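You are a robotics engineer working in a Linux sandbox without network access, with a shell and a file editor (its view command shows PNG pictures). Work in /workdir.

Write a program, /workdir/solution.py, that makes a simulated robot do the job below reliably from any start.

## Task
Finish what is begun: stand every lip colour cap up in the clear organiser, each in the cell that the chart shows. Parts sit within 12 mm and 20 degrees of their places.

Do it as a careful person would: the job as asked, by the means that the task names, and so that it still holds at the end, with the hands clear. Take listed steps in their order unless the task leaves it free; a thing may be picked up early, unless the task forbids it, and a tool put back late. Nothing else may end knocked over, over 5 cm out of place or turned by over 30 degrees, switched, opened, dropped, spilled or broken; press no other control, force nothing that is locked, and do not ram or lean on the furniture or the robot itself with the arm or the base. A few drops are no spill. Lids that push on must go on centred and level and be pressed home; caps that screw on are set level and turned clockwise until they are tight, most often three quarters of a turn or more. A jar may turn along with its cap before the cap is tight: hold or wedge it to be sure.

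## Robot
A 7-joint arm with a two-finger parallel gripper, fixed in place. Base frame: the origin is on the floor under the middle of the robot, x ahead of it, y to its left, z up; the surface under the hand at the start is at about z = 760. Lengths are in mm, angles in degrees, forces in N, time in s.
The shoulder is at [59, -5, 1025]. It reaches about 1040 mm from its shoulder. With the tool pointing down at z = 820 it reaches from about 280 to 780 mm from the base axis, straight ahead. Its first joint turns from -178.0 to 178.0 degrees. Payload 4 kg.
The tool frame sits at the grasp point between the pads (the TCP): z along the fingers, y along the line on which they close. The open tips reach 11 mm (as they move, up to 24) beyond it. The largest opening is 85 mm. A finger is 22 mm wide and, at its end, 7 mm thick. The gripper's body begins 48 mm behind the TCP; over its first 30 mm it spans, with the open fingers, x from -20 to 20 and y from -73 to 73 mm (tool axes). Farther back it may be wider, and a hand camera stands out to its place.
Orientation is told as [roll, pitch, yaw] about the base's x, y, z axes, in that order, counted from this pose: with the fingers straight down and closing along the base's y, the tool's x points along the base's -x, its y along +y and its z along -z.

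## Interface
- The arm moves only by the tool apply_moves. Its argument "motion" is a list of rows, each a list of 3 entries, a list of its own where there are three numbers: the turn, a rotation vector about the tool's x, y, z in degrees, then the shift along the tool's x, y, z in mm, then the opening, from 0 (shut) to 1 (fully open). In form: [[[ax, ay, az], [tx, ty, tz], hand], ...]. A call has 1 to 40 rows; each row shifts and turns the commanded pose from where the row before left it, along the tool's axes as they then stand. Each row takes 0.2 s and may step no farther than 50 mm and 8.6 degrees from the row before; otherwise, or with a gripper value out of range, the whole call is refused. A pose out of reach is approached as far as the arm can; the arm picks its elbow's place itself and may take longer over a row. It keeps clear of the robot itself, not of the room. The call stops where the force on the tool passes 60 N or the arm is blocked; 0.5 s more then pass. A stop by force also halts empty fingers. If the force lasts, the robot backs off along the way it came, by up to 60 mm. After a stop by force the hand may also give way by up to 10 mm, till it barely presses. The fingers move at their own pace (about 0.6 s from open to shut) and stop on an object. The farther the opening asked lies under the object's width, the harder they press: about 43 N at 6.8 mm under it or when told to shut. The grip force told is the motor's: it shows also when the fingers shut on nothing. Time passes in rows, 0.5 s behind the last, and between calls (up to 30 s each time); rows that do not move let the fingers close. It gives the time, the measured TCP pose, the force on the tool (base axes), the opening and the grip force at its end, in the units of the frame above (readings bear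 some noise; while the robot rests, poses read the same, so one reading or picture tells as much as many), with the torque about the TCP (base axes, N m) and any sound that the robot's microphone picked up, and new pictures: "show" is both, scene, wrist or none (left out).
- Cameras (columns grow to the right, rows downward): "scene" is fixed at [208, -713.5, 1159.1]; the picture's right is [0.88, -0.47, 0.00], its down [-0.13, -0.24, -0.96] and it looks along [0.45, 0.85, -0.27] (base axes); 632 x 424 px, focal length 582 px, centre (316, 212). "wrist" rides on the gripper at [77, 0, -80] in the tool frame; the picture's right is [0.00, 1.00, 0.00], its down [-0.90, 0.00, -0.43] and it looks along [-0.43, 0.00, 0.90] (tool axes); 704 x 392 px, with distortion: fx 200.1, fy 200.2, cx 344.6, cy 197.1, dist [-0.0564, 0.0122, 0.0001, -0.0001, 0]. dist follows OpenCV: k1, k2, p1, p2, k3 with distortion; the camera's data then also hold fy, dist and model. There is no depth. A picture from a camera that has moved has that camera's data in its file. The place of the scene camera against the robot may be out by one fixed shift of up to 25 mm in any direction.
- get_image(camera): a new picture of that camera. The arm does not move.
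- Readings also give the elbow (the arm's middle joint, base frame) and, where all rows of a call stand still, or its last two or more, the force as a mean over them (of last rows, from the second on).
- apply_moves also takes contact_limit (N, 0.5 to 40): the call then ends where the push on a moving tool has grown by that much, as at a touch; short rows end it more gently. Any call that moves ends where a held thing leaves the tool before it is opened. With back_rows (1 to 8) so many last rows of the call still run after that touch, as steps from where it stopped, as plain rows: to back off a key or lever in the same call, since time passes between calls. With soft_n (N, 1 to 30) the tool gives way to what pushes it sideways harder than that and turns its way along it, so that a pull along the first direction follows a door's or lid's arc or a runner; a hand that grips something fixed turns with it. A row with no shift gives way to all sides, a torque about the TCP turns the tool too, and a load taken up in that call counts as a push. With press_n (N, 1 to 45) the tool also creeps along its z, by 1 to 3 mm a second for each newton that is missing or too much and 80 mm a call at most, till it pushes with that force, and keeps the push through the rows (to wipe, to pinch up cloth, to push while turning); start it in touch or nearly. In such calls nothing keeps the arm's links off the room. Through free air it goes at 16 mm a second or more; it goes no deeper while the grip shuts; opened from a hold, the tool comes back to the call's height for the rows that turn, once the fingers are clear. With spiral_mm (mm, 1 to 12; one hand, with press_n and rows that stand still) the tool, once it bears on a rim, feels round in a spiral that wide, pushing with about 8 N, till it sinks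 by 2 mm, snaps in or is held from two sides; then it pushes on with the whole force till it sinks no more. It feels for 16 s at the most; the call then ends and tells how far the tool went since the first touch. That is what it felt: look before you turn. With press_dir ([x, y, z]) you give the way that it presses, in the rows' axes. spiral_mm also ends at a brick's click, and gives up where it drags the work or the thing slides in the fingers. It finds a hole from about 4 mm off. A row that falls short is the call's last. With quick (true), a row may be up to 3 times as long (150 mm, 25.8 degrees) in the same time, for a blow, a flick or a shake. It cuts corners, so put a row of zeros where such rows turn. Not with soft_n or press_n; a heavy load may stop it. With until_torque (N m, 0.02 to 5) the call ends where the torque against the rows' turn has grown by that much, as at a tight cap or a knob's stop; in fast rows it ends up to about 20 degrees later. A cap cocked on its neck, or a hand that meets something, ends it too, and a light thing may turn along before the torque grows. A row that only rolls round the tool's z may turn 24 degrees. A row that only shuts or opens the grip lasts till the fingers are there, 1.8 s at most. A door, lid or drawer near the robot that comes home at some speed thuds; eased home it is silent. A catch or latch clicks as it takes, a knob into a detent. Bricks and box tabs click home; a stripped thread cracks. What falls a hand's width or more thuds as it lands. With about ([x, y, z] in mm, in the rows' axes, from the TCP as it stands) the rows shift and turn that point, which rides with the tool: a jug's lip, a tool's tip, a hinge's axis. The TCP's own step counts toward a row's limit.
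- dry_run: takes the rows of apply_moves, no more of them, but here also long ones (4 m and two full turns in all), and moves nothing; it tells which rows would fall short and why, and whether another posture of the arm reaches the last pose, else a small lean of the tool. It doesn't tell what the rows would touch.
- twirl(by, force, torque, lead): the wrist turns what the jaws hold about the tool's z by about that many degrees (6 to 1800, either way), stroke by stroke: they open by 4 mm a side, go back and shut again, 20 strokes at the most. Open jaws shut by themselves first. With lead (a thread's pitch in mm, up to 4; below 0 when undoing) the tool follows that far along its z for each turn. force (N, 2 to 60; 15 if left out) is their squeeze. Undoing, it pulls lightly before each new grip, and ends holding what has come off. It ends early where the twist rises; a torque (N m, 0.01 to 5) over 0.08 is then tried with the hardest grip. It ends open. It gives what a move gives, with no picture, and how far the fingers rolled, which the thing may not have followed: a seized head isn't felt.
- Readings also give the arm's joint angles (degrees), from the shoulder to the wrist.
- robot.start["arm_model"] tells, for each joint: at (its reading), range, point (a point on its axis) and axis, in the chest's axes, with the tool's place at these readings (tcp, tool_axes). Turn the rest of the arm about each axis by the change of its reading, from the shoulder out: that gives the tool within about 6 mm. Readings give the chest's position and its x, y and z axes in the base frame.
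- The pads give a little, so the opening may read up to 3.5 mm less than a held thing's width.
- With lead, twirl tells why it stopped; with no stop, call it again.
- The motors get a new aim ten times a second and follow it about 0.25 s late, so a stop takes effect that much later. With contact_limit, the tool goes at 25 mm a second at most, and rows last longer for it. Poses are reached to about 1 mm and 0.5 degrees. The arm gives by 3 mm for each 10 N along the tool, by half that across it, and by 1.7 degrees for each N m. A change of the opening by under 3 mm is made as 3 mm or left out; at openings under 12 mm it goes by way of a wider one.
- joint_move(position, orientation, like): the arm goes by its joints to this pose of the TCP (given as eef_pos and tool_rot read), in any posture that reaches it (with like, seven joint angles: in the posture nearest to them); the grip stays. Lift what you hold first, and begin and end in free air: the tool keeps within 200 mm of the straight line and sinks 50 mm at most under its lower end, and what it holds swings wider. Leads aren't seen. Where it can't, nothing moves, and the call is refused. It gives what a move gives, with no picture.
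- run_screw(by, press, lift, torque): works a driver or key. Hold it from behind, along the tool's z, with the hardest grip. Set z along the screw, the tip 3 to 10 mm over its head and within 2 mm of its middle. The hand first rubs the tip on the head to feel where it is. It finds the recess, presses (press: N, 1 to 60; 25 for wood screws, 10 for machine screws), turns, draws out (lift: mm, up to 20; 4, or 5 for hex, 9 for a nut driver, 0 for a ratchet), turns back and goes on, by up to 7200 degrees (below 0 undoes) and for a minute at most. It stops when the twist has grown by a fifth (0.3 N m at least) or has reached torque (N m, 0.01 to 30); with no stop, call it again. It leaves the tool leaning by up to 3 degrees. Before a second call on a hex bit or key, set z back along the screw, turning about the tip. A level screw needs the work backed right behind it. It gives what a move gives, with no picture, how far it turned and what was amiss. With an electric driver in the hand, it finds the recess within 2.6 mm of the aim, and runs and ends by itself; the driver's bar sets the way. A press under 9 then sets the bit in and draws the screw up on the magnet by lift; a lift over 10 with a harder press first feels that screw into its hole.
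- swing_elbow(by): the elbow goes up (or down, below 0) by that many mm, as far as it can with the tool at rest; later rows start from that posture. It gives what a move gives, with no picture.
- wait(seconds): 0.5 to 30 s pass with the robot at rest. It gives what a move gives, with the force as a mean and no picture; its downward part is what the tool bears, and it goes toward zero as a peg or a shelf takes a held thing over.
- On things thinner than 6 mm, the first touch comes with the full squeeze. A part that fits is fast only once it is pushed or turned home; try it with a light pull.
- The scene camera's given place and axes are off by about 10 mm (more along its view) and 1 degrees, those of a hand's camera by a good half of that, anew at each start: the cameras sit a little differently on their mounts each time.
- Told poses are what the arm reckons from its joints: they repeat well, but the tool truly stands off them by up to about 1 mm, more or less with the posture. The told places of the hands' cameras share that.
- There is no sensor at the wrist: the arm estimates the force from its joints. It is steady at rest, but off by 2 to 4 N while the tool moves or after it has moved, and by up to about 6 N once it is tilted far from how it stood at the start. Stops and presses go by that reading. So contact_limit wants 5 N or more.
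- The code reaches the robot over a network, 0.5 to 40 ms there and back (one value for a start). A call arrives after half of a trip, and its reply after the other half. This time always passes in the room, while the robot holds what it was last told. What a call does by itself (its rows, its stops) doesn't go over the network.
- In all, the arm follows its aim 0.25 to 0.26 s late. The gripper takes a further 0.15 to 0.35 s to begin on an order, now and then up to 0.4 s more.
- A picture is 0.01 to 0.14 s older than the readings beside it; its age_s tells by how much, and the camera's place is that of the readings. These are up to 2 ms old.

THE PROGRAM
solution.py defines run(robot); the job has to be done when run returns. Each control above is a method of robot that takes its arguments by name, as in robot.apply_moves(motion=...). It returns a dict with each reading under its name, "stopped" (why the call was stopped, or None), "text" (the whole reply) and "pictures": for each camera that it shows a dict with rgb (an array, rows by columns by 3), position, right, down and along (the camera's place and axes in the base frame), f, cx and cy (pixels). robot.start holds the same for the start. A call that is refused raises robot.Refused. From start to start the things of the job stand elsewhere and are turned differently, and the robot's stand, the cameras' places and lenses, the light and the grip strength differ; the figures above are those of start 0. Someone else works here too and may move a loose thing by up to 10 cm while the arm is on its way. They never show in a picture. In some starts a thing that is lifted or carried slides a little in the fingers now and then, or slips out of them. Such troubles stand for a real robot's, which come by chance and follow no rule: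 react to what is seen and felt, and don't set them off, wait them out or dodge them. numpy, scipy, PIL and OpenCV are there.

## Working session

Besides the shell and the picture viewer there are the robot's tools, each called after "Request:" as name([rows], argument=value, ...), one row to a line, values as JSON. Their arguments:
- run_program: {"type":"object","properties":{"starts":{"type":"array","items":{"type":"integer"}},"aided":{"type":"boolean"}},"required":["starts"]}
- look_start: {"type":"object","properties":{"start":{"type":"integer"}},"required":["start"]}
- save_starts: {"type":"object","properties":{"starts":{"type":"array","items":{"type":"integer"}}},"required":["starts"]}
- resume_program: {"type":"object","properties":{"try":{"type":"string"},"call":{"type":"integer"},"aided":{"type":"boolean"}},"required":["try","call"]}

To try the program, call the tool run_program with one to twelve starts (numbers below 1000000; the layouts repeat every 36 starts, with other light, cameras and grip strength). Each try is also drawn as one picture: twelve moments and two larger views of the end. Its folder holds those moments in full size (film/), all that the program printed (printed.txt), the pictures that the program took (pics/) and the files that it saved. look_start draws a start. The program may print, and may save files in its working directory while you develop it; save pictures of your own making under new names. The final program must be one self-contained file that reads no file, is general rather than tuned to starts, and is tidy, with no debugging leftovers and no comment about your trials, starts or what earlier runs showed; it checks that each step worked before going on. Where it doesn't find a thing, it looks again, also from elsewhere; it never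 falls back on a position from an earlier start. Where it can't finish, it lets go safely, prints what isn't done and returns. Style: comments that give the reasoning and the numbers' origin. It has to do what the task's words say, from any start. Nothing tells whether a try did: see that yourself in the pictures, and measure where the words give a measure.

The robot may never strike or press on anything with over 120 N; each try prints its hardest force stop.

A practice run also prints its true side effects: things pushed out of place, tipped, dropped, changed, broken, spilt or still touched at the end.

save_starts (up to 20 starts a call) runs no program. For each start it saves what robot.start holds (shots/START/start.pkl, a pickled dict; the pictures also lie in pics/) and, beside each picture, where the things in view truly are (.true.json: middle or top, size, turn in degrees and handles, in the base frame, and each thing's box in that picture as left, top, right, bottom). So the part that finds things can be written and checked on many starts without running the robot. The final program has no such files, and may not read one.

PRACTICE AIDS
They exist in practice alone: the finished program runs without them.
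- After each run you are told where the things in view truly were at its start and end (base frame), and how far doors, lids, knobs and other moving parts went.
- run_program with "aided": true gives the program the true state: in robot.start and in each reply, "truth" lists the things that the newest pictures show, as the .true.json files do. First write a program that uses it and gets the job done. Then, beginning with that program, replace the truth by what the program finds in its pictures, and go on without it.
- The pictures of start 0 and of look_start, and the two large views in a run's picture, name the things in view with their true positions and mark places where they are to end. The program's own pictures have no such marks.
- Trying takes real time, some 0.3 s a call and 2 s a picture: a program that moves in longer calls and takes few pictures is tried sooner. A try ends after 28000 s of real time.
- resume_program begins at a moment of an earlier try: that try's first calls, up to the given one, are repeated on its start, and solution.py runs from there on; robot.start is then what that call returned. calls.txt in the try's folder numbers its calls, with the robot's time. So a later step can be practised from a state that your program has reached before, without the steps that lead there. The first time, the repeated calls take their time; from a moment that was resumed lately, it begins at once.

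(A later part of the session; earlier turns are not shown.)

```bash
cd /workdir; cat src/e_tubes.py
```

```text
# ---------------------------------------------------------------- the lip colours

class Kind:
    """One lip colour: its size, and its colours from the foot to the top of the cap."""

    def __init__(self, name, width, faces, bands, square=False):
        self.name, self.width, self.square = name, width, square
        self.radius = width / 2
        ends, colours = zip(*(band.split(":") for band in bands.split()))
        self.length = float(ends[-1])
        self.faces = self.tones_from(faces.split())
        fine = np.arange(0, self.length, 0.25)
        blurred = gaussian_filter1d(self.tones_from(colours)[np.searchsorted(np.array(ends, float), fine)], 4, axis=0)
        self.stations = np.linspace(2, self.length - 2, round(self.length / 2))
        self.tones = blurred[(self.stations * 4).astype(int)]

    @staticmethod
    def tones_from(colours):
        return tones_of(np.array([list(bytes.fromhex(colour)) for colour in colours]) / 128)


# The chart as it reads: rows of six from the back row to the front row, each from left to right. Widths and colours
# were measured in the hand camera's pictures. After the name and the width come the colours of the foot's and the
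# cap's end face, then each band's far end (mm from the foot) and colour: rrggbb when the bare table is 808080.
KINDS = [
    Kind("square silver", 14, "737371 7d776a", "65:7d7c7a 72:7f6f6b 85:86827f 92:80726e 108:898785", square=True),
    Kind("square beige", 12, "6f6661 8b756a", "8:6f655f 78:7d6b61 108:8d7264", square=True),
    Kind("tulip top", 16, "747274 877c70", "5:706d6f 24:5c565a 57:595057 74:645a5d 109:908276"),
    Kind("slim red", 12, "4f3c3d 882215",
         "14:4f3637 21:634c4d 46:502928 63:4c201f 68:583431 76:451e1d 79:611d18 88:841b10 116:981f11"),
    Kind("slim black", 12, "59585a 121313", "20:484749 47:221f1e 65:1d1717 69:383231 79:201919 116:0d0d0d"),
    Kind("all orange", 16, "79726f 886c49", "12:776c68 23:7c6a63 27:6b4e3d 66:744f39 79:6b4d3c 117:7f6545"),
    Kind("slim white, crusted", 12.5, "777676 848486", "55:817f80 60:585352 102.5:808082"),
    Kind("long, all pink", 16, "442f2c 685b5a", "4:665a5a 75:785657 79:654c4a 86:81695c 104:7a5c5b 108:6c5a59"),
    Kind("short, black cap", 16, "403c3c 29292a",
         "4:413b3b 7:4e3a3a 25:663f40 44:654344 48:4a3b34 61:2d2923 67:4c422e 70:28251f 86:242425"),
    Kind("long, black cap", 16, "5f5d5d 2a292a",
         "4:5d5a59 7:594847 56:623e3b 59:573d39 62:47392e 75:302a21 80:524731 83:2d291f 101:201f20"),
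    Kind("dark red, grey cap", 17, "564846 524f51", "9:534340 52:4f2f2c 68:573b36 80:4b302e 85:493937 115:484243"),
    Kind("mauve, pink cap", 14, "413737 775862", "8:3f3333 43:3f2e2e 82:3d2f30 90:5b4244 122.5:74515c"),
    Kind("cream, crusted", 16, "78726e 777471", "39:877e78 44:685e56 83:827e78"),
    Kind("red, silver cap", 15, "523430 9c8786", "6:4e4847 9:674945 53:6b3f38 56:55403c 102:746c68"),
    Kind("all purple", 17, "636068 1d1a22", "13:575360 51:4f4a60 97:4d475e 101:494652"),
    Kind("coral and pink", 16, "381f1b 552a23",
         "4:5e372f 28:743a2e 31:81534a 62:8e675f 65:723f35 85:703226 89.5:743f36"),
    Kind("flowers on the cap", 13.5, "4d3f2d 322c2c", "14:5a2c26 30:663e38 47:61433e 58:58433f 89:705d5e 94:5f5554"),
    Kind("red stripes", 18, "86796d 2f2a28",
         "4:8b776b 12:89564b 15:86433a 23:8c4f46 26:823f37 29:835f58 76:797671 80:4c4b4a"),
    Kind("black lipstick", 20, "5c4c24 1a1a1a", "4:1e1a14 9:151414 66:0d0d11 70.5:18181a"),
    Kind("pale pink, lemon", 18, "786969 675d65",
         "8:867170 11:73624e 20:817549 23:87745e 36:8f7475 51:80656a 69:6c5d68"),
    Kind("lilac cap, no lemon", 18, "8c7976 2c2728", "42:816864 69:61525b 74:4d4448"),
    Kind("peach, lemon", 18, "523d39 645d5e", "8:8c6b63 11:79614c 21:87764b 24:8b705a 40:8e6c67 55:886a6b 73:766668"),
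    Kind("square pink lipstick", 20, "5d4944 726865",
         "5:8c7460 18:8e7b54 21:8a715a 51:94736a 56:7a544c 73:937369 77:7b6b67", square=True),
    Kind("brown, gold cap", 16.5, "332c26 6d6146", "30:3f362d 41:4f4336 44:5c4b28 75:7b6224 79:6f5f38"),
]


@dataclass
class Tube:
    kind: Kind
    foot: np.ndarray        # the middle of its lower end
    axis: np.ndarray        # unit vector from the foot to the cap

    def at(self, distance):
        return self.foot + np.multiply.outer(distance, self.axis)

    @property
    def top(self):
        return self.at(self.kind.length)

    @property
    def middle(self):
        return self.at(self.kind.length / 2)

    @property
    def lean(self):
        return math.degrees(math.acos(min(1, self.axis[2])))

    def seen_from(self, pose):
        """The tube in the base frame, if it is given in the frame of this pose."""
        return Tube(self.kind, pose.to_base(self.foot), pose.axes @ self.axis)

    def relative_to(self, pose):
        return Tube(self.kind, pose.to_own(self.foot), self.axis @ pose.axes)

    def sides(self):
        """Two unit vectors across the tube; the first is level, or along y for a standing one."""
        side = unit(np.cross(UP, self.axis) if abs(self.axis[2]) < 0.7 else np.cross(self.axis, level(0)))
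        return side, np.cross(self.axis, side)

    def surface(self, start=0.0):
        """Points on its flank, from this far over the foot to the top."""
        side, over = self.sides()
        ring = level(np.arange(0, 360, 45))[:, :2]
        ring = self.kind.radius * (ring.round() if self.kind.square else ring) @ [side, over]
        return (self.at(np.linspace(start, self.kind.length, 12))[:, None] + ring).reshape(-1, 3)

    def distance(self, points):
        """Signed distance of points from the tube's surface."""
        offset = points - self.middle
        side, over = (abs(offset @ vector) for vector in self.sides())
        radial = (np.maximum(side, over) if self.kind.square else np.hypot(side, over)) - self.kind.radius
        axial = abs(offset @ self.axis) - self.kind.length / 2
        return np.minimum(np.maximum(radial, axial), 0) + np.hypot(np.maximum(radial, 0), np.maximum(axial, 0))


def nearest(tubes, points, distance=Tube.distance):
    """Distance of each point from the nearest of the tubes; anything over 30 mm counts as 30."""
    flat = points.reshape(-1, 3)
    result = np.full(len(flat), 30.0)
    for tube in tubes:
        close = np.flatnonzero((abs(flat - tube.middle) < abs(tube.axis) * tube.kind.length / 2 + 42).all(axis=1))
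        if len(close):
            result[close] = np.minimum(result[close], distance(tube, flat[close]))
    return result.reshape(points.shape[:-1])


def lying(kind, x, y, heading):
    """The tube on the table with its middle at x, y and its cap toward the heading."""
    axis = level(heading)
    return Tube(kind, np.array([x, y, TABLE + kind.radius]) - axis * kind.length / 2, axis)


TONE_SPREAD = np.array([0.11, 0.035, 0.035])      # how far a tube's tones scatter between pictures
OUTLINE_WEIGHT = 0.35       # makes a clear outline, about 1.5 strong, count half as much as perfect colours


def likeness(differences):
    """1 for equal tones, falling toward 0; a print or a glint costs no more than any other mismatch."""
    return 1 / (1 + ((differences / TONE_SPREAD) ** 2).sum(axis=-1) / 6)


def look_along(view, kind, feet, axes, visible):
    """What a picture shows where the tube would be, for many guessed poses. Returns the tones and the visibility
    of three groups of spots: across each station (out, in, three in the middle, in, out), at each end (in, out)
    and on each end face (two near its rim, where the black lipstick's ends differ)."""
    to_camera = view.camera.at - feet
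    along = (to_camera * axes).sum(axis=1, keepdims=True)
    facing = unit(to_camera - along * axes)
    side = np.cross(axes, facing)
    half = np.full((len(feet), 1), kind.radius)
    if kind.square:
        half = half * np.where(abs(axes[:, 2:]) < 0.1, abs(facing[:, 2:]) + abs(side[:, 2:]), 1)
    step = max(0.9, 1.1 * np.linalg.norm(to_camera[0]) / view.focal[0])       # a little over a pixel
    lateral = half * [-1, -1, -0.45, 0, 0.45, 1, 1] + step * np.array([-1, 1, 0, 0, 0, -1, 1])
    rise = kind.radius * np.array([0, 0, 0.89, 1, 0.89, 0, 0])
    section = lateral[..., None] * side[:, None] + rise[:, None] * facing[:, None]
    body = (feet[:, None] + kind.stations[:, None] * axes[:, None])[:, :, None] + section[:, None]
    centres = feet[:, None] + np.array([[0], [kind.length]]) * axes[:, None]
    outward = np.array([[-1], [1]]) * axes[:, None]
    shown = (unit(view.camera.at - centres) * outward).sum(axis=-1)       # > 0 where the end face is in sight
    # The outline of an end is its far rim where the face shows, else its near rim.
    rims = centres - 0.85 * kind.radius * np.sign(shown)[..., None] * facing[:, None]
    stride = (step / np.sqrt(1.01 - shown ** 2))[..., None] * outward
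    ends = np.stack([rims - stride, rims + stride], axis=2)
    faces = centres[:, :, None] + np.array([[-0.7], [0.7]]) * kind.radius * side[:, None, None]
    pixels = [view.project(points) for points in (body, ends, faces)]
    tones = [sample(view.tones, spots) for spots in pixels]
    seen = [sample(visible, spots) for spots in pixels]
    seen[2] = seen[2] * np.clip((shown - 0.25) * 4, 0, 1)[..., None]
    return tones, seen


def evidence(view, kind, feet, axes, visible):
    """How well each guessed pose explains the picture: summed colour likeness, summed outline strength, and the
    weight of the spots that are in sight."""
    (body, ends, faces), (body_seen, ends_seen, faces_seen) = look_along(view, kind, feet, axes, visible)
    seen = body_seen[:, :, 2:5].min(axis=2)
    differences = body[:, :, 2:5].mean(axis=2) - kind.tones
    # Shade darkens a tube as a whole, so most of the common difference in lightness is forgiven.
    shade = (np.clip(differences[..., 0], -0.25, 0.25) * seen).sum(axis=1) / (seen.sum(axis=1) + 1e-6)
    differences[..., 0] -= 0.7 * shade[:, None]
    colour = (likeness(differences) * seen).sum(axis=1)
    colour += (likeness((faces - kind.faces[:, None]) / 2) * faces_seen).sum(axis=(1, 2))

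    def contrast(a, b):
        return np.log1p(np.linalg.norm((a - b) * [1, 1.5, 1.5], axis=-1) / 0.12)

    # An edge whose inner side is unlike the tube's middle is rather a neighbour's, beyond a dark gap.
    outer, inner, middle = body[:, :, [0, 6]], body[:, :, [1, 5]], body[:, :, [2, 4]]
    sides = (contrast(outer, inner) - 0.5 * contrast(inner, middle) + 0.3) * body_seen[:, :, [0, 6]]
    caps = contrast(ends[:, :, 0], ends[:, :, 1]) * ends_seen.min(axis=2)
    outline = sides.mean(axis=2).sum(axis=1) + 4 * caps.sum(axis=1)
    return colour, outline, seen.sum(axis=1) + faces_seen.sum(axis=(1, 2))


def rate(sights, kind, feet, axes):
    """Mean colour likeness, mean outline strength and the share in sight, over several (view, visible) pairs."""
    colour, outline, weight = np.sum([evidence(view, kind, feet, axes, visible) for view, visible in sights], axis=0)
    return colour / (weight + 2), outline / (weight + 2), weight / len(kind.stations)


class Match(NamedTuple):
    """A fitted tube with its rating."""
    tube: Tube
    colour: float
    outline: float
    share: float

    @property
    def score(self):
        return self.colour + OUTLINE_WEIGHT * self.outline


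def fit(sights, kind, poses, guesses, steps, rounds=3, pull=0.0):
    """Pattern search from the best of the guesses, which poses() turns into feet and axes: try every combination of
    one step down, none or up, and halve the steps when none wins. Straying from zero costs pull for each unit."""

    def best_of(guesses):
        colour, outline, _ = rate(sights, kind, *poses(guesses))
        return (colour + OUTLINE_WEIGHT * outline - pull * np.linalg.norm(guesses, axis=1)).argmax()

    guesses = np.array(list(guesses), float)
    best, steps = guesses[best_of(guesses)], np.array(steps, float)
    pattern = np.array(list(itertools.product((0, -1, 1), repeat=len(best))))
    for _ in range(4 * rounds):
        winner = best_of(best + pattern * steps)
        best = best + pattern[winner] * steps
        if winner == 0:
            steps, rounds = steps / 2, rounds - 1
        if rounds == 0:
            break
    feet, axes = poses(best[None])
    return Match(Tube(kind, feet[0], axes[0]), *(value[0] for value in rate(sights, kind, feet, axes)))


def fit_lying(sights, tube, reach=0.0, rounds=3):
    """The lying tube's best pose within about reach of this one."""
    kind, heading, side = tube.kind, bearing(tube.axis), tube.sides()[0]

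    def poses(guesses):     # along, across, turn
        axes = level(heading + guesses[:, 2])
        return tube.middle + guesses[:, :1] * tube.axis + guesses[:, 1:2] * side - axes * kind.length / 2, axes

    count = int(reach / 1.5)
    shifts = 1.5 * np.arange(-count, count + 1)
    guesses = itertools.product(shifts[count % 2::2], shifts, (-6, -3, 0, 3, 6) if count else (0,))
    return fit(sights, kind, poses, guesses, (1.6, 1.2, 1.6), rounds)


def either_way(sights, tube, reach=0.0):
    """The better fit of the lying tube as it is and end for end."""
    return max((fit_lying(sights, guess, reach) for guess in (tube, Tube(tube.kind, tube.top, -tube.axis))),
               key=lambda match: match.score)


def fit_upright(sights, tube):
    """The best pose of a tube that stands in a cell, or leans in it as far as the walls allow."""

    def poses(guesses):     # lean toward x and toward y, about a point 12 mm up, and a shift of the whole
        axes = unit(np.c_[np.tan(np.radians(guesses[:, :2])), np.ones(len(guesses))])
        return tube.at(12) - 12 * axes + np.clip(guesses[:, 2:], -4, 4) @ np.eye(3)[:2], axes

    leans = np.arange(-24, 25, 4) * min(1, (24 - tube.kind.width) / 10)
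    return fit(sights, tube.kind, poses, itertools.product(leans, leans, [0], [0]), (2, 2, 1.5, 1.5), 2, pull=0.004)


def has_rival(sights, tube, kinds):
    """Whether the lying tube is better explained as another of these kinds, or end for end."""
    own = fit_lying(sights, tube)
    rivals = [fit_lying(sights, lying(kind, *tube.middle[:2], bearing(tube.axis) + flip), reach=3)
              for kind in kinds for flip in (0, 180) if abs(kind.length - tube.kind.length) < 15
              and (flip or kind is not tube.kind)]
    return any(rival.score > own.score + 0.02 and math.dist(rival.tube.middle, tube.middle) < 7 for rival in rivals)


def turned_in_hand(view):
    """If the tube that is held by its cap has plainly turned between the pads, its new pose in the tool frame.
    The cap's first 30 mm lie in the fingers' deep shade, and are left out."""
    tube, length, side = view.held.seen_from(view.tool), view.held.kind.length, view.tool.axes[:, 1]
    sights = [(view, view.past_hand([view.held.surface(length - 30)]))]

    def poses(guesses):     # droop and skew
        droop, skew = np.tan(np.radians(guesses)).T
        axes = unit(tube.axis + np.outer(droop, np.cross(side, tube.axis)) + np.outer(skew, side))
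        return tube.at(length - 8) - (length - 8) * axes, axes

    unmoved = fit(sights, tube.kind, poses, [(0, 0)], (0, 0), rounds=1)
    best = fit(sights, tube.kind, poses, itertools.product(range(-39, 40, 3), range(-14, 15, 2)), (1.5, 1), pull=0.004)
    # Clear shells and edges behind the tube draw the fit aside by up to 7 mm at the foot.
    if math.dist(best.tube.foot, tube.foot) > 8 or best.score > unmoved.score + 0.45:
        return best.tube.relative_to(view.tool)
    return None


def best_sights(sights, tube, count):
    """The nearest few of the (view, visible) pairs that show most of the tube."""
    spots = tube.at(np.linspace(0, tube.kind.length, 10))

    def badness(sight):
        view, visible = sight
        hidden = 1 - sample(visible, view.project(spots)).mean()
        return np.linalg.norm(view.camera.at - tube.middle) * (1 + 2 * hidden)

    return sorted(sights, key=badness)[:count]


# ---------------------------------------------------------------- finding the lip colours on the table

MAP_CORNER, MAP_CELL, MAP_SHAPE = np.array([300.0, -480.0]), 1.5, (460, 760)       # x to 990, y to 660


def map_points(height):
    cells = np.stack(np.indices(MAP_SHAPE), axis=-1)
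    return np.concatenate([MAP_CORNER + MAP_CELL * cells, np.full(MAP_SHAPE + (1,), height)], axis=-1)


def map_pixels(points):
    return ((points[..., :2] - MAP_CORNER) / MAP_CELL)[..., ::-1]


def mosaic(sights):
    """Tones from above at the height of a lying tube: in each cell the median of the three nearest pictures, so
    that what stands higher, and thus elsewhere in each picture, fades."""
    points = map_points(TABLE + 10)
    tones, distances = [], []
    for view, visible in sights:
        pixels = view.project(points)
        tones.append(sample(view.tones, pixels))
        distances.append(np.linalg.norm(points - view.camera.at, axis=-1) + 1e4 * (sample(visible, pixels) < 0.99))
    order = np.argsort(distances, axis=0)[:3]
    distances = np.take_along_axis(np.array(distances), order, axis=0)
    tones = np.take_along_axis(np.array(tones), order[..., None], axis=0)
    tones = np.where((distances > 1.6 * distances[0])[..., None], tones[0], tones)
    return np.median(tones, axis=0) * (distances[0] < 1e4)[..., None]


def opened(mask, width, least_area):
    """The map without its parts that are narrower than width (mm) or smaller than least_area (square mm)."""
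    size = 2 * round(width / MAP_CELL / 2) + 1
    disc = cv2.getStructuringElement(cv2.MORPH_ELLIPSE, (size, size))
    mask = cv2.morphologyEx(mask.astype(np.uint8), cv2.MORPH_OPEN, disc)
    _, labels, stats, _ = cv2.connectedComponentsWithStats(mask)
    return (mask > 0) & (stats[labels, cv2.CC_STAT_AREA] * MAP_CELL ** 2 > least_area)


def bare_table(tones):
    """Where the mosaic is plain and has the table's grey."""
    smooth = cv2.GaussianBlur(tones, (0, 0), 1.2)
    plain = np.hypot(*np.gradient(smooth[..., 0])) < 0.012
    return plain & (abs(smooth) < [0.3, 0.025, 0.025]).all(axis=-1) & tones.any(axis=-1)


def guesses_for(kinds, tones, region, count):
    """For each kind the most promising lying poses, from a sweep of its colours over the mosaic."""
    tones = cv2.GaussianBlur(tones, (0, 0), 1.0)
    slopes = np.stack(np.gradient(tones * np.float32([1, 1.5, 1.5]), axis=(0, 1)), axis=-1)
    busy = cv2.blur(np.linalg.norm(slopes, axis=(2, 3)), (9, 9)) > 0.022
    busy &= region
    busy[1::2] = busy[:, 1::2] = busy[:45] = busy[-45:] = busy[:, :45] = busy[:, -45:] = False
    cells = np.flatnonzero(busy)
    stations = np.arange(-60, 61, 3.0)
    spans = np.array([abs(stations) < kind.length / 2 - 1.5 for kind in kinds] * 2, np.float32)
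    spans /= spans.sum(axis=1, keepdims=True)
    wanted = np.array([[np.interp(sign * stations + kind.length / 2, kind.stations, tone) for tone in kind.tones.T]
                       for sign in (1, -1) for kind in kinds], np.float32).transpose(0, 2, 1) / TONE_SPREAD
    weighted = (wanted * spans[..., None]).reshape(len(spans), -1).T.astype(np.float32)
    scaled = (tones / TONE_SPREAD).astype(np.float32).reshape(-1, 3)
    best = np.full((len(cells), len(kinds)), -np.inf)
    best_heading = np.zeros(best.shape)
    for heading in range(0, 180, 5):
        axis, side = level(heading)[:2], level(heading + 90)[:2]

        def line(offset):
            steps = ((stations[:, None] * axis + offset * side) / MAP_CELL).round().astype(int)
            return cells[:, None] + steps @ [MAP_SHAPE[1], 1]

        found = scaled[line(0)]
        misfit = (found ** 2).sum(axis=2) @ spans.T + ((wanted ** 2).sum(axis=2) * spans).sum(axis=1)
        misfit -= 2 * found.reshape(len(cells), -1) @ weighted
        edges = np.log1p(np.linalg.norm(slopes @ side.astype(np.float32), axis=2) / 0.04).ravel()
        outline = np.minimum(edges[line(-7.5)] @ spans.T, edges[line(7.5)] @ spans.T)
        scores = 1 / (1 + misfit / 6) + OUTLINE_WEIGHT * outline
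        for flip, score in zip((0, 180), np.split(scores, 2, axis=1)):
            best_heading[score > best] = heading + flip
            best = np.maximum(best, score)
    places = map_points(0).reshape(-1, 3)[cells, :2]
    guesses = []
    for kind, score, headings in zip(kinds, best.T, best_heading.T):
        for _ in range(count):
            i = score.argmax()
            guesses.append(lying(kind, *places[i], headings[i]))
            score[np.linalg.norm(places - places[i], axis=1) < 12] = -np.inf
    return guesses


def find_tubes(sights, tones, region, kinds):
    """The set of lying tubes, one of each kind at most and none in another, that explains the pictures best."""
    options, worths = [], []
    for guess in guesses_for(kinds, tones, region, 6) if kinds else ():
        near = best_sights(sights, guess, 3)
        tube, colour, outline, share = fit_lying(near, guess, rounds=1)
        if colour > 0.5:
            tube, colour, outline, share = either_way(near, tube)
        # A print on the chart can pass for a tube in one picture, but not in three from different places.
        worth = colour + OUTLINE_WEIGHT * min(outline, 0.9) - 0.75 - 0.2 * max(0, 2.6 - share)
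        if worth > 0:
            options.append(tube)
            worths.append(worth * tube.kind.length)
    if not options:
        return []
    cores = np.array([tube.at(np.linspace(6, tube.kind.length - 6, 15)) for tube in options])
    clash = np.array([tube.distance(cores).min(axis=1) < 1 for tube in options])
    clash |= np.array([[a.kind is b.kind for a in options] for b in options])
    pairs = np.eye(len(options))[np.argwhere(np.triu(clash | clash.T, 1))].sum(axis=1)
    chosen = milp(-np.array(worths), integrality=1, bounds=(0, 1), constraints=(pairs, 0, 1) if len(pairs) else None).x
    return [either_way(best_sights(sights, tube, 4), tube, 4.5).tube
            for tube in itertools.compress(options, chosen > 0.5)]
```

```bash
cd /workdir; cat src/f_organiser.py src/g_scene.py src/h_grips.py
```

```text
# ---------------------------------------------------------------- the organiser

# Its own frame lies on the table under its middle, x toward its back. It is a stair of 4 rows of 6 cells; the
# sizes were measured in the hand camera's pictures and the floors by touch.
CELL_PITCH, CELL_WIDTH, HALF_DEPTH, HALF_WIDTH = 25.0, 23.0, 51.0, 76.0
FLOORS = (2.0, 11.0, 20.0, 29.0)        # from the front row to the back row


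def rim_height(x):
    return np.minimum(47.6 + 0.4 * x, 63)


def cell_floor(row, column):
    """The middle of a cell's floor; row 0 is the front one and column 0 the left one as the robot sees them."""
    return np.array([(row - 1.5) * CELL_PITCH, (2.5 - column) * CELL_PITCH, FLOORS[row]])


def cell_depth(row):
    """How far a cell's floor lies under its front rim; the back rim is up to 10 mm higher."""
    return rim_height(cell_floor(row, 0)[0] - CELL_PITCH / 2) - FLOORS[row]


def cell_of(kind):
    """(row, column) of the cell that the chart gives to this kind."""
    line, column = divmod(KINDS.index(kind), 6)
    return 3 - line, column


def rim_marks():
    """Points on the walls' upper edges, which show as thin bright lines, with the edges' directions and rows."""
    marks = []
    for row, step in itertools.product(range(4), (-6, -2, 2, 6)):
        x = cell_floor(row, 0)[0]
        marks += [(x - 12.5, y + step, rim_height(x - 12.5), 0, 1, 0, row) for y in np.arange(-62.5, 63, 25)]
        marks += [(x + step, y, rim_height(x + step), 1, 0, 0.4, row) for y in np.arange(-75, 76, 25)]
    marks = np.array(marks)
    return marks[:, :3], marks[:, 3:6], marks[:, 6]


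RIM_POINTS, RIM_DIRECTIONS, RIM_ROWS = rim_marks()


def organiser_at(x, y, heading):
    return Pose(np.array([x, y, TABLE]), turn("z", heading))


def beside(organiser, shifts):
    """The pose shifted by each pair of these distances along its own x and y."""
    return [organiser.moved(organiser.axes[:, :2] @ shift) for shift in itertools.product(shifts, repeat=2)]


def guess_organiser(sights):
    """Sweep the grid of rims over maps of thin bright lines, one map for each row's height. The open side faces
    the robot, as its chart does."""
    lines = np.zeros((4, 2) + MAP_SHAPE, np.float32)
    for row in range(4):
        points = map_points(TABLE + rim_height(cell_floor(row, 0)[0] - 6))
        total = 1e-3
        for view, visible in sights:
            pixels = view.project(points)
            lightness = sample(view.tones[..., 0], pixels)
            weight = sample(visible, pixels) * np.exp(-(np.linalg.norm(points - view.camera.at, axis=-1) / 250) ** 2)
            total = total + weight
            for way in (0, 1):
                flanks = np.roll(lightness, 2, axis=way), np.roll(lightness, -2, axis=way)
                ridge = np.clip(lightness - np.maximum(*flanks), 0, 0.04) * (np.minimum(*flanks) > -0.15)
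                lines[row, way] += weight * ridge
        lines[row] /= total + 0.1
    best = (-np.inf, None)
    for heading in range(-24, 25, 2):
        cells = (RIM_POINTS @ turn("z", heading).T)[:, :2] / MAP_CELL
        score = np.zeros((MAP_SHAPE[0] - 130, MAP_SHAPE[1] - 130), np.float32)
        for (i, j), row, direction in zip(cells.round().astype(int) + 65, RIM_ROWS, RIM_DIRECTIONS):
            score += lines[int(row), int(direction[0]), i:i + score.shape[0], j:j + score.shape[1]]
        place = MAP_CORNER + MAP_CELL * (np.array(np.unravel_index(score.argmax(), score.shape)) + 65)
        best = max(best, (score.max(), (*place, heading)))
    return organiser_at(*best[1])


def rims_in_sight(view, visible, organiser, standing):
    """Which marks are near enough to show, and behind neither the hand nor a standing tube."""
    to_eye = organiser.to_own(view.camera.at) - RIM_POINTS
    rays = RIM_POINTS + np.arange(4, 140, 6.0)[:, None, None] * unit(to_eye)
    return ((np.linalg.norm(to_eye, axis=1) < 330) & (nearest(standing, rays).min(axis=0) > 1.5)
            & (sample(visible, view.project(organiser.to_base(RIM_POINTS))) > 0.99))


def fit_organiser(sights, guess, standing):
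    """The organiser's pose from its rims within a few mm of the guess, and the share of the rims in sight that
    were found there. The standing tubes are given in its own frame."""
    start = np.array([*guess.at[:2], bearing(guess.axes[:, 0])])
    place, seen = start, [rims_in_sight(view, visible, guess, standing) for view, visible in sights]
    for reach in (4, 2.5, 1.5):
        organiser, matches, in_sight = organiser_at(*place), [], 0
        for (view, _), marks in zip(sights, seen):
            pixels, normals = across(view, organiser.to_base(RIM_POINTS), RIM_DIRECTIONS @ organiser.axes.T)
            found, strength = strongest(view.grey, pixels, normals, reach, order=2)
            flanks = [sample(view.tones[..., 0], found + side * normals) for side in (-2.5, 2.5)]
            marks = marks & (abs(flanks[0] - flanks[1]) < 0.2)      # an edge behind a rim would draw it aside
            good = marks & (strength > 0.015 * sample(view.grey, pixels))
            matches.append((view, RIM_POINTS[good], found[good], normals[good]))
            in_sight += marks.sum()

        def misfit(place):      # the tail is a weak pull toward the guess, for when few rims show
            organiser = organiser_at(*place)
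            gaps = [((view.project(organiser.to_base(points)) - found) * normals).sum(axis=1)
                    for view, points, found, normals in matches]
            return np.concatenate(gaps + [0.3 * (place - start)])

        place = least_squares(misfit, place, loss="cauchy", f_scale=0.5).x
    return organiser_at(*place), (abs(misfit(place)[:-3]) < 0.8).sum() / max(in_sight, 30)
# ---------------------------------------------------------------- what is where

BEGUN = [kind for kind in KINDS[:6] if kind.name != "square beige"]      # these stand in the back row already


def room_beside(tube, points):
    """Room for a finger tip that comes down beside a lying tube. A tip that overlaps a round flank a little rolls
    it aside; one that overlaps an end or a square tube lands on it, so such overlaps count several times."""
    offset = points - tube.middle
    side, over = abs(offset @ tube.sides()[0]), np.maximum(offset[..., 2], 0)
    radial = (np.maximum(side, over) if tube.kind.square else np.hypot(side, over)) - tube.kind.radius
    if tube.kind.square:
        radial = np.minimum(radial, 3 * radial - 3)
    return np.maximum(radial, 3 * (abs(offset @ tube.axis) - tube.kind.length / 2) - 4)


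@dataclass
class Scene:
    organiser: Pose
    standing: dict          # kind: its tube in the organiser's frame
    lying: dict             # kind: its tube on the table
    furniture: np.ndarray   # map of the signed distance from the chart, the wall, the boxes and the unseen

    @staticmethod
    def upright(kind):
        return Tube(kind, cell_floor(*cell_of(kind)), UP)

    def standing_tubes(self):
        return [tube.seen_from(self.organiser) for tube in self.standing.values()]

    def to_do(self):
        return [kind for kind in KINDS if kind not in self.standing]

    def without(self, kind):
        return replace(self, standing={k: tube for k, tube in self.standing.items() if k is not kind},
                       lying={k: tube for k, tube in self.lying.items() if k is not kind})

    def sight(self, view, within=math.inf):
        """(view, mask of what is hidden neither by the hand nor by a tube that stands within this level distance
        of the camera)."""
        tubes = [tube for tube in self.standing_tubes() if math.dist(tube.top[:2], view.camera.at[:2]) < within]
        return view, view.open_sky * ~view.silhouette([tube.surface() for tube in tubes], grow=2)

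    def sights_of(self, views, tube):
        """The views with masks of what hides this standing tube."""
        others = self.without(tube.kind)
        return [others.sight(view, math.dist(tube.top[:2], view.camera.at[:2])) for view in views]

    def find_upright(self, views, kind, cell):
        """The best match for a tube of this kind in this cell."""
        tube = Tube(kind, cell_floor(*cell), UP).seen_from(self.organiser)
        return fit_upright(self.sights_of(views, tube), tube)

    def agreement(self, views):
        """The mean colour likeness of what shows of the standing tubes."""
        ratings = np.array([rate(self.sights_of(views, tube), tube.kind, tube.foot[None], tube.axis[None])
                            for tube in self.standing_tubes()])[..., 0]
        return ratings[:, 0] @ ratings[:, 2] / (ratings[:, 2].sum() + 0.1)

    def locate(self, views, guesses):
        """(score from 0 to 2, pose) of the organiser's best fit near any of the guesses. The rims give the exact
        pose, but look alike from cell to cell; the standing tubes tell which cell is which."""
        sights = [(view, view.open_sky) for view in views]
        fits = sorted((fit_organiser(sights, guess, self.standing.values()) for guess in guesses),
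                      key=lambda found: -found[1])
        near = sorted(views, key=lambda view: math.dist(view.camera.at, fits[0][0].at))[:3]
        return max(((share + replace(self, organiser=pose).agreement(near), pose) for pose, share in fits[:5]),
                   key=lambda option: option[0])

    def map_table(self, views):
        """Find the lip colours that are still to do. Whatever else is not table, the flat green mat or the
        organiser is taken to be tall furniture."""
        sights = [self.sight(view) for view in views]
        tones, points = mosaic(sights), map_points(TABLE + 8)
        smooth = cv2.GaussianBlur(tones, (0, 0), 1.2)
        bare, by_organiser = bare_table(tones), self.from_organiser(points) < 28
        wide_open = opened(bare, 18, 2000) | by_organiser       # larger than any blank patch of the chart
        region = distance_transform_edt(~wide_open) * MAP_CELL < 70     # half of the widest heap
        found = find_tubes(sights, tones, region, self.to_do())
        self.lying = {tube.kind: tube for tube in found}
        mat = (smooth[..., 1] < -0.08) & (smooth[..., 2] > 0.28)
        clear = opened(bare, 9, 0) | mat | by_organiser | (nearest(found, points) < 20)
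        clear |= points[..., 0] < 420       # the table's front edge and the floor before it
        solid = opened(~clear, 16, 1200)
        self.furniture = MAP_CELL * (distance_transform_edt(~solid) - distance_transform_edt(solid)).astype(np.float32)

    def from_furniture(self, points):
        over = points[..., 2] - (TABLE + 300)       # the chart, 270 mm high, is the tallest thing before the wall
        return np.maximum(sample(self.furniture, map_pixels(points)), np.where(points[..., 0] < 900, over, -99))

    def from_organiser(self, points):
        x, y, z = np.moveaxis(self.organiser.to_own(points), -1, 0)
        gaps = np.stack([abs(x) - HALF_DEPTH, abs(y) - HALF_WIDTH, 0.93 * (z - rim_height(x))])
        return np.linalg.norm(np.maximum(gaps, 0), axis=0) + np.minimum(gaps.max(axis=0), 0)

    def from_cells(self, points):
        """Distance from the organiser and what stands in it."""
        return np.minimum(self.from_organiser(points), nearest(self.standing_tubes(), points))

    def from_things(self, points):
        return np.minimum(self.from_cells(points), nearest(self.lying.values(), points))
# ---------------------------------------------------------------- choosing grips

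AMPLE = 3.0     # more room than this is worth nothing: tubes are located and poses reached to about 1 mm
FINGER_GAPS = np.array([4.0, 3, 2, 1, 0, -1, -2, -3, -4])
HOVER = 45.0    # over a grip: the finger tips are clear of all lying tubes
SLANT = 28.0    # between the fingers and a tube that is to be stood up: any less and the wrist meets the table


@dataclass
class Grip:
    pose: Pose
    opening: float      # on the way down
    room: float         # the least room anywhere; below 0 the fingers have to wedge tubes apart
    cost: float


def grip_pose(tube, axes, station, floor_gap):
    """The TCP's pose with the middle between the finger tips at this distance from the tube's foot, and the
    pads' lowest corner floor_gap over the table."""
    width = tube.kind.width
    drop = PAD_HALF_WIDTH * abs(axes[2, 0]) + (width / 2 + 3 + PAD_THICKNESS) * abs(axes[2, 1])
    tips = tube.at(station)
    rise = np.cross(tube.axis, axes[:, 1])
    tips = tips + rise * (TABLE + floor_gap + drop - tips[2]) / rise[2]
    return Pose(tips - tip_reach(width) * axes[:, 2], axes)


def finger_gaps(scene, tube, pose):
    """For each finger the gap to the tube that leaves it most room, and the least room of the two."""
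    gaps, rooms = [], []
    for pad, side in zip(finger_parts(round(tube.kind.width)), (1, -1)):
        points = pose.to_base(pad[pad[:, 2] > 0]) + side * FINGER_GAPS[:, None, None] * pose.axes[:, 1]
        room = np.minimum(nearest([tube, *scene.lying.values()], points, room_beside),
                          scene.from_organiser(points) - 1).min(axis=1)
        best = np.minimum(room, AMPLE + 0.5).argmax()
        gaps.append(FINGER_GAPS[best])
        rooms.append(room[best])
    return gaps, min(rooms)


def hand_room(scene, pose, opening):
    """Room for all of the hand but its pads; -inf where it would touch what has to stay as it is. Nothing here
    overhangs, so the way straight down is free if its end is. The fingers' sloping backs may push lying tubes
    aside; the furniture's outline is rough, so it gets five times the margin."""
    parts = [pose.to_base(part) for part in finger_parts(round(opening)) + [HAND_BODY]]
    backs, rest, points = np.concatenate(parts[2:4]), np.concatenate(parts[4:]), np.concatenate(parts)
    tubes, organiser = nearest(scene.standing_tubes(), points).min(), scene.from_organiser(points).min()
    furniture, table = scene.from_furniture(points).min(), rest[:, 2].min() - TABLE
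    # The chart leans back by 0.44 mm for each mm of height. Most of that is counted on where no grip is roomier.
    receded = points - np.outer(0.35 * (points[:, 2] - TABLE) * (points[:, 0] < 880), level(0))
    if min(tubes - 4, organiser - 1.5, scene.from_furniture(receded).min() - 3, table - 2) < 0:
        return -math.inf
    return min(tubes - 4, 2 * organiser - 4, furniture / 5, table - 3,
               nearest(scene.lying.values(), rest).min() - 3, nearest(scene.lying.values(), backs).min() + 5)


def contact_length(tube, pose):
    """How long a stretch of the tube's axis lies between the pads."""
    x, _, z = pose.to_own(tube.at(np.arange(0.5, tube.kind.length))).T
    return ((abs(x) < PAD_HALF_WIDTH) & (z < tip_reach(tube.kind.width) - 1)).sum()


def best_grip(scene, arm, tube, options):
    """The roomiest and plainest grip among (cost, pose) options, each centred on the tube; None if the hand
    gets to none of them."""
    scene, best = scene.without(tube.kind), None
    scene.lying = {kind: other for kind, other in scene.lying.items() if math.dist(other.middle, tube.middle) < 320}
    for cost, pose in sorted(options, key=lambda option: option[0]):
        if best and cost >= best.cost:
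            break
        (left, right), room = finger_gaps(scene, tube, pose)
        if best and cost + AMPLE - room >= best.cost:
            continue
        pose, opening = pose.moved((left - right) / 2 * pose.axes[:, 1] * [1, 1, 0]), tube.kind.width + left + right
        postures = [arm.posture(pose.moved(lift * UP)) for lift in (0, HOVER)]
        if None in postures:
            continue
        room = min(room, hand_room(scene, pose, opening), AMPLE)
        cost += AMPLE - room + 0.2 * max(awkwardness for _, awkwardness in postures)
        if cost < (best.cost if best else math.inf):
            best = Grip(pose, opening, room, cost)
    return best


def carrying_grip(scene, arm, tube, biases=()):
    """A grip from above, anywhere along the tube, to move it to a free spot. Each (pose, cost) of the biases adds
    its cost to the grips that are like it."""
    half, options = tube.kind.length / 2, []
    for along, flip, pitch, roll in itertools.product(np.linspace(-half, half, 15), (0, 180),
                                                      (0, -12, 12, -25, 25, -36, 36), (0, -10, 10, -18, 18)):
        pose = grip_pose(tube, attitude(bearing(tube.axis) + flip, pitch, roll), half + along, floor_gap=1.2)
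        contact = contact_length(tube, pose)
        if contact >= 8:
            cost = 0.6 * (along / half) ** 2 + 0.012 * abs(pitch) + 0.15 * max(0, 16 - contact)
            cost += (0.02 if tube.kind.square else 0.006) * roll ** 2       # a square tube has to tip with the pads
            options.append((cost + sum(extra for other, extra in biases if pose.near(other, 12, 16)), pose))
    return best_grip(scene, arm, tube, options)


def slanting_pose(tube, slant, depth):
    """The pose of a low grip from behind the cap, with the tips' middle this deep under the top of the cap."""
    return grip_pose(tube, attitude(bearing(tube.axis), 90 - slant), tube.kind.length - depth, floor_gap=0.6)


def standing_grip(scene, arm, tube, slant, depth):
    return best_grip(scene, arm, tube, [(0, slanting_pose(tube, slant, depth))])


def grip_depth(scene, kind):
    """How deep under the top of the cap to grip a tube that is to be stood up: deep is safer, above all for long
    tubes, but the fingers should end up beside little more than the tops of its neighbours in the row."""
    tube = scene.upright(kind)
    tops = [other.top[2] for other in scene.standing.values() if np.linalg.norm(other.foot - tube.foot) < 26]
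    return np.clip(tube.top[2] - max(tops, default=0) + 5, 16 if kind.length > 95 else 13, 21)


def holding_pose(scene, held, tube):
    """The TCP's pose at which the held tube (tool frame) is this one in the organiser (its own frame). The hand
    leans toward the robot, over the rows that are still empty."""
    slant = math.degrees(math.atan2(-held.axis[0], -held.axis[2]))
    lean = Rotation.align_vectors(tube.axis, UP)[0].as_matrix()
    axes = scene.organiser.axes @ lean @ attitude(0, -slant)
    return Pose(scene.organiser.to_base(tube.foot) - axes @ held.foot, axes)


def placing_pose(scene, held, lift=0.0, shift=0.0):
    """The TCP's pose that stands the held tube in its cell, lift over the floor and shifted to the left."""
    return holding_pose(scene, held, Tube(held.kind, cell_floor(*cell_of(held.kind)) + [0, shift, lift], UP))


def in_hand(tube, pose):
    """The tube in the tool frame once the fingers have shut on it at this pose, which centres it between them."""
    own = tube.relative_to(pose)
    axis = unit(own.axis * [1, 0, 1])
    station = -own.foot @ own.axis
    return Tube(tube.kind, own.at(station) * [1, 0, 1] - station * axis, axis)


def slant_for(scene, arm, kind):
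    """The steeper the hand stands at a near cell, the less the arm has to fold."""
    tube = lying(kind, 0, 0, 0)
    for slant in (SLANT, 26, 24, 23):
        held = in_hand(tube, slanting_pose(tube, slant, 17))
        if all(arm.posture(placing_pose(scene, held, lift)) for lift in (0, HOVER)):
            break
    return slant


def free_spot(scene, arm, held, origin):
    """The TCP's pose that lays the tube, taken at the pose origin, down where a slanting grip has ample room, or
    failing that merely clear of everything; None if there is no such spot. The cap points roughly at the robot,
    for a plain posture."""
    kind, heading = held.kind, bearing(origin.axes @ held.axis)
    slant, depth = slant_for(scene, arm, kind), grip_depth(scene, kind)
    spots = []
    for x, y in itertools.product(range(470, 741, 15), range(-400, 561, 15)):
        spots += [(math.dist((x, y), origin.at[:2]) / 500 + abs(math.hypot(x, y) - 700) / 100 + abs(twist) / 60,
                   lying(kind, x, y, bearing((x, y)) + 180 + twist)) for twist in (0, -25, 25, -50, 50)]
    spots = [tube for _, tube in sorted(spots, key=lambda spot: spot[0])]
    cores = np.array([tube.at(np.linspace(0, kind.length, 6)) for tube in spots])
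    clear = (scene.from_things(cores).min(axis=1) > 29) & (scene.from_furniture(cores).min(axis=1) > 60)
    clear &= scene.from_organiser(cores).min(axis=1) > 75       # it has yet to fill up
    fallback = None
    for tube in itertools.islice(itertools.compress(spots, clear), 1500):
        axes = turn("z", bearing(tube.axis) - heading) @ origin.axes
        pose = Pose(np.r_[(tube.middle - axes @ held.middle)[:2], origin.at[2]], axes)
        if fallback and not arm.posture(slanting_pose(tube, slant, depth)):
            continue
        if arm.posture(pose) and arm.posture(pose.moved(HOVER * UP)) and hand_room(scene, pose, kind.width + 8) > AMPLE:
            grip = standing_grip(scene, arm, tube, slant, depth)
            if grip and grip.room >= AMPLE and grip.cost < 0.3:
                return pose
            fallback = fallback or pose
    return fallback


def seating(scene, held):
    """(lift, shift) at which to let go of the held tube: as near the floor as the fingers get beside the
    neighbours, using the cell's play to the side if that helps, but at least 8 mm inside the cell. Neighbours
    give way by 2 mm and right themselves; None if even that is not enough."""
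    play = max(0.0, (CELL_WIDTH - held.kind.width) / 2 - 2)
    fingers, others = hand_points(held.kind.width), scene.standing_tubes()
    options = list(itertools.product(np.arange(0.5, cell_depth(cell_of(held.kind)[0]) - 8, 1.5),
                                     play * np.array([0, 0.5, -0.5, 1, -1])))
    rooms = np.minimum([nearest(others, placing_pose(scene, held, *option).to_base(fingers)).min()
                        for option in options], 1.5)
    return options[rooms.argmax()] if rooms.max() > -2 else None
```

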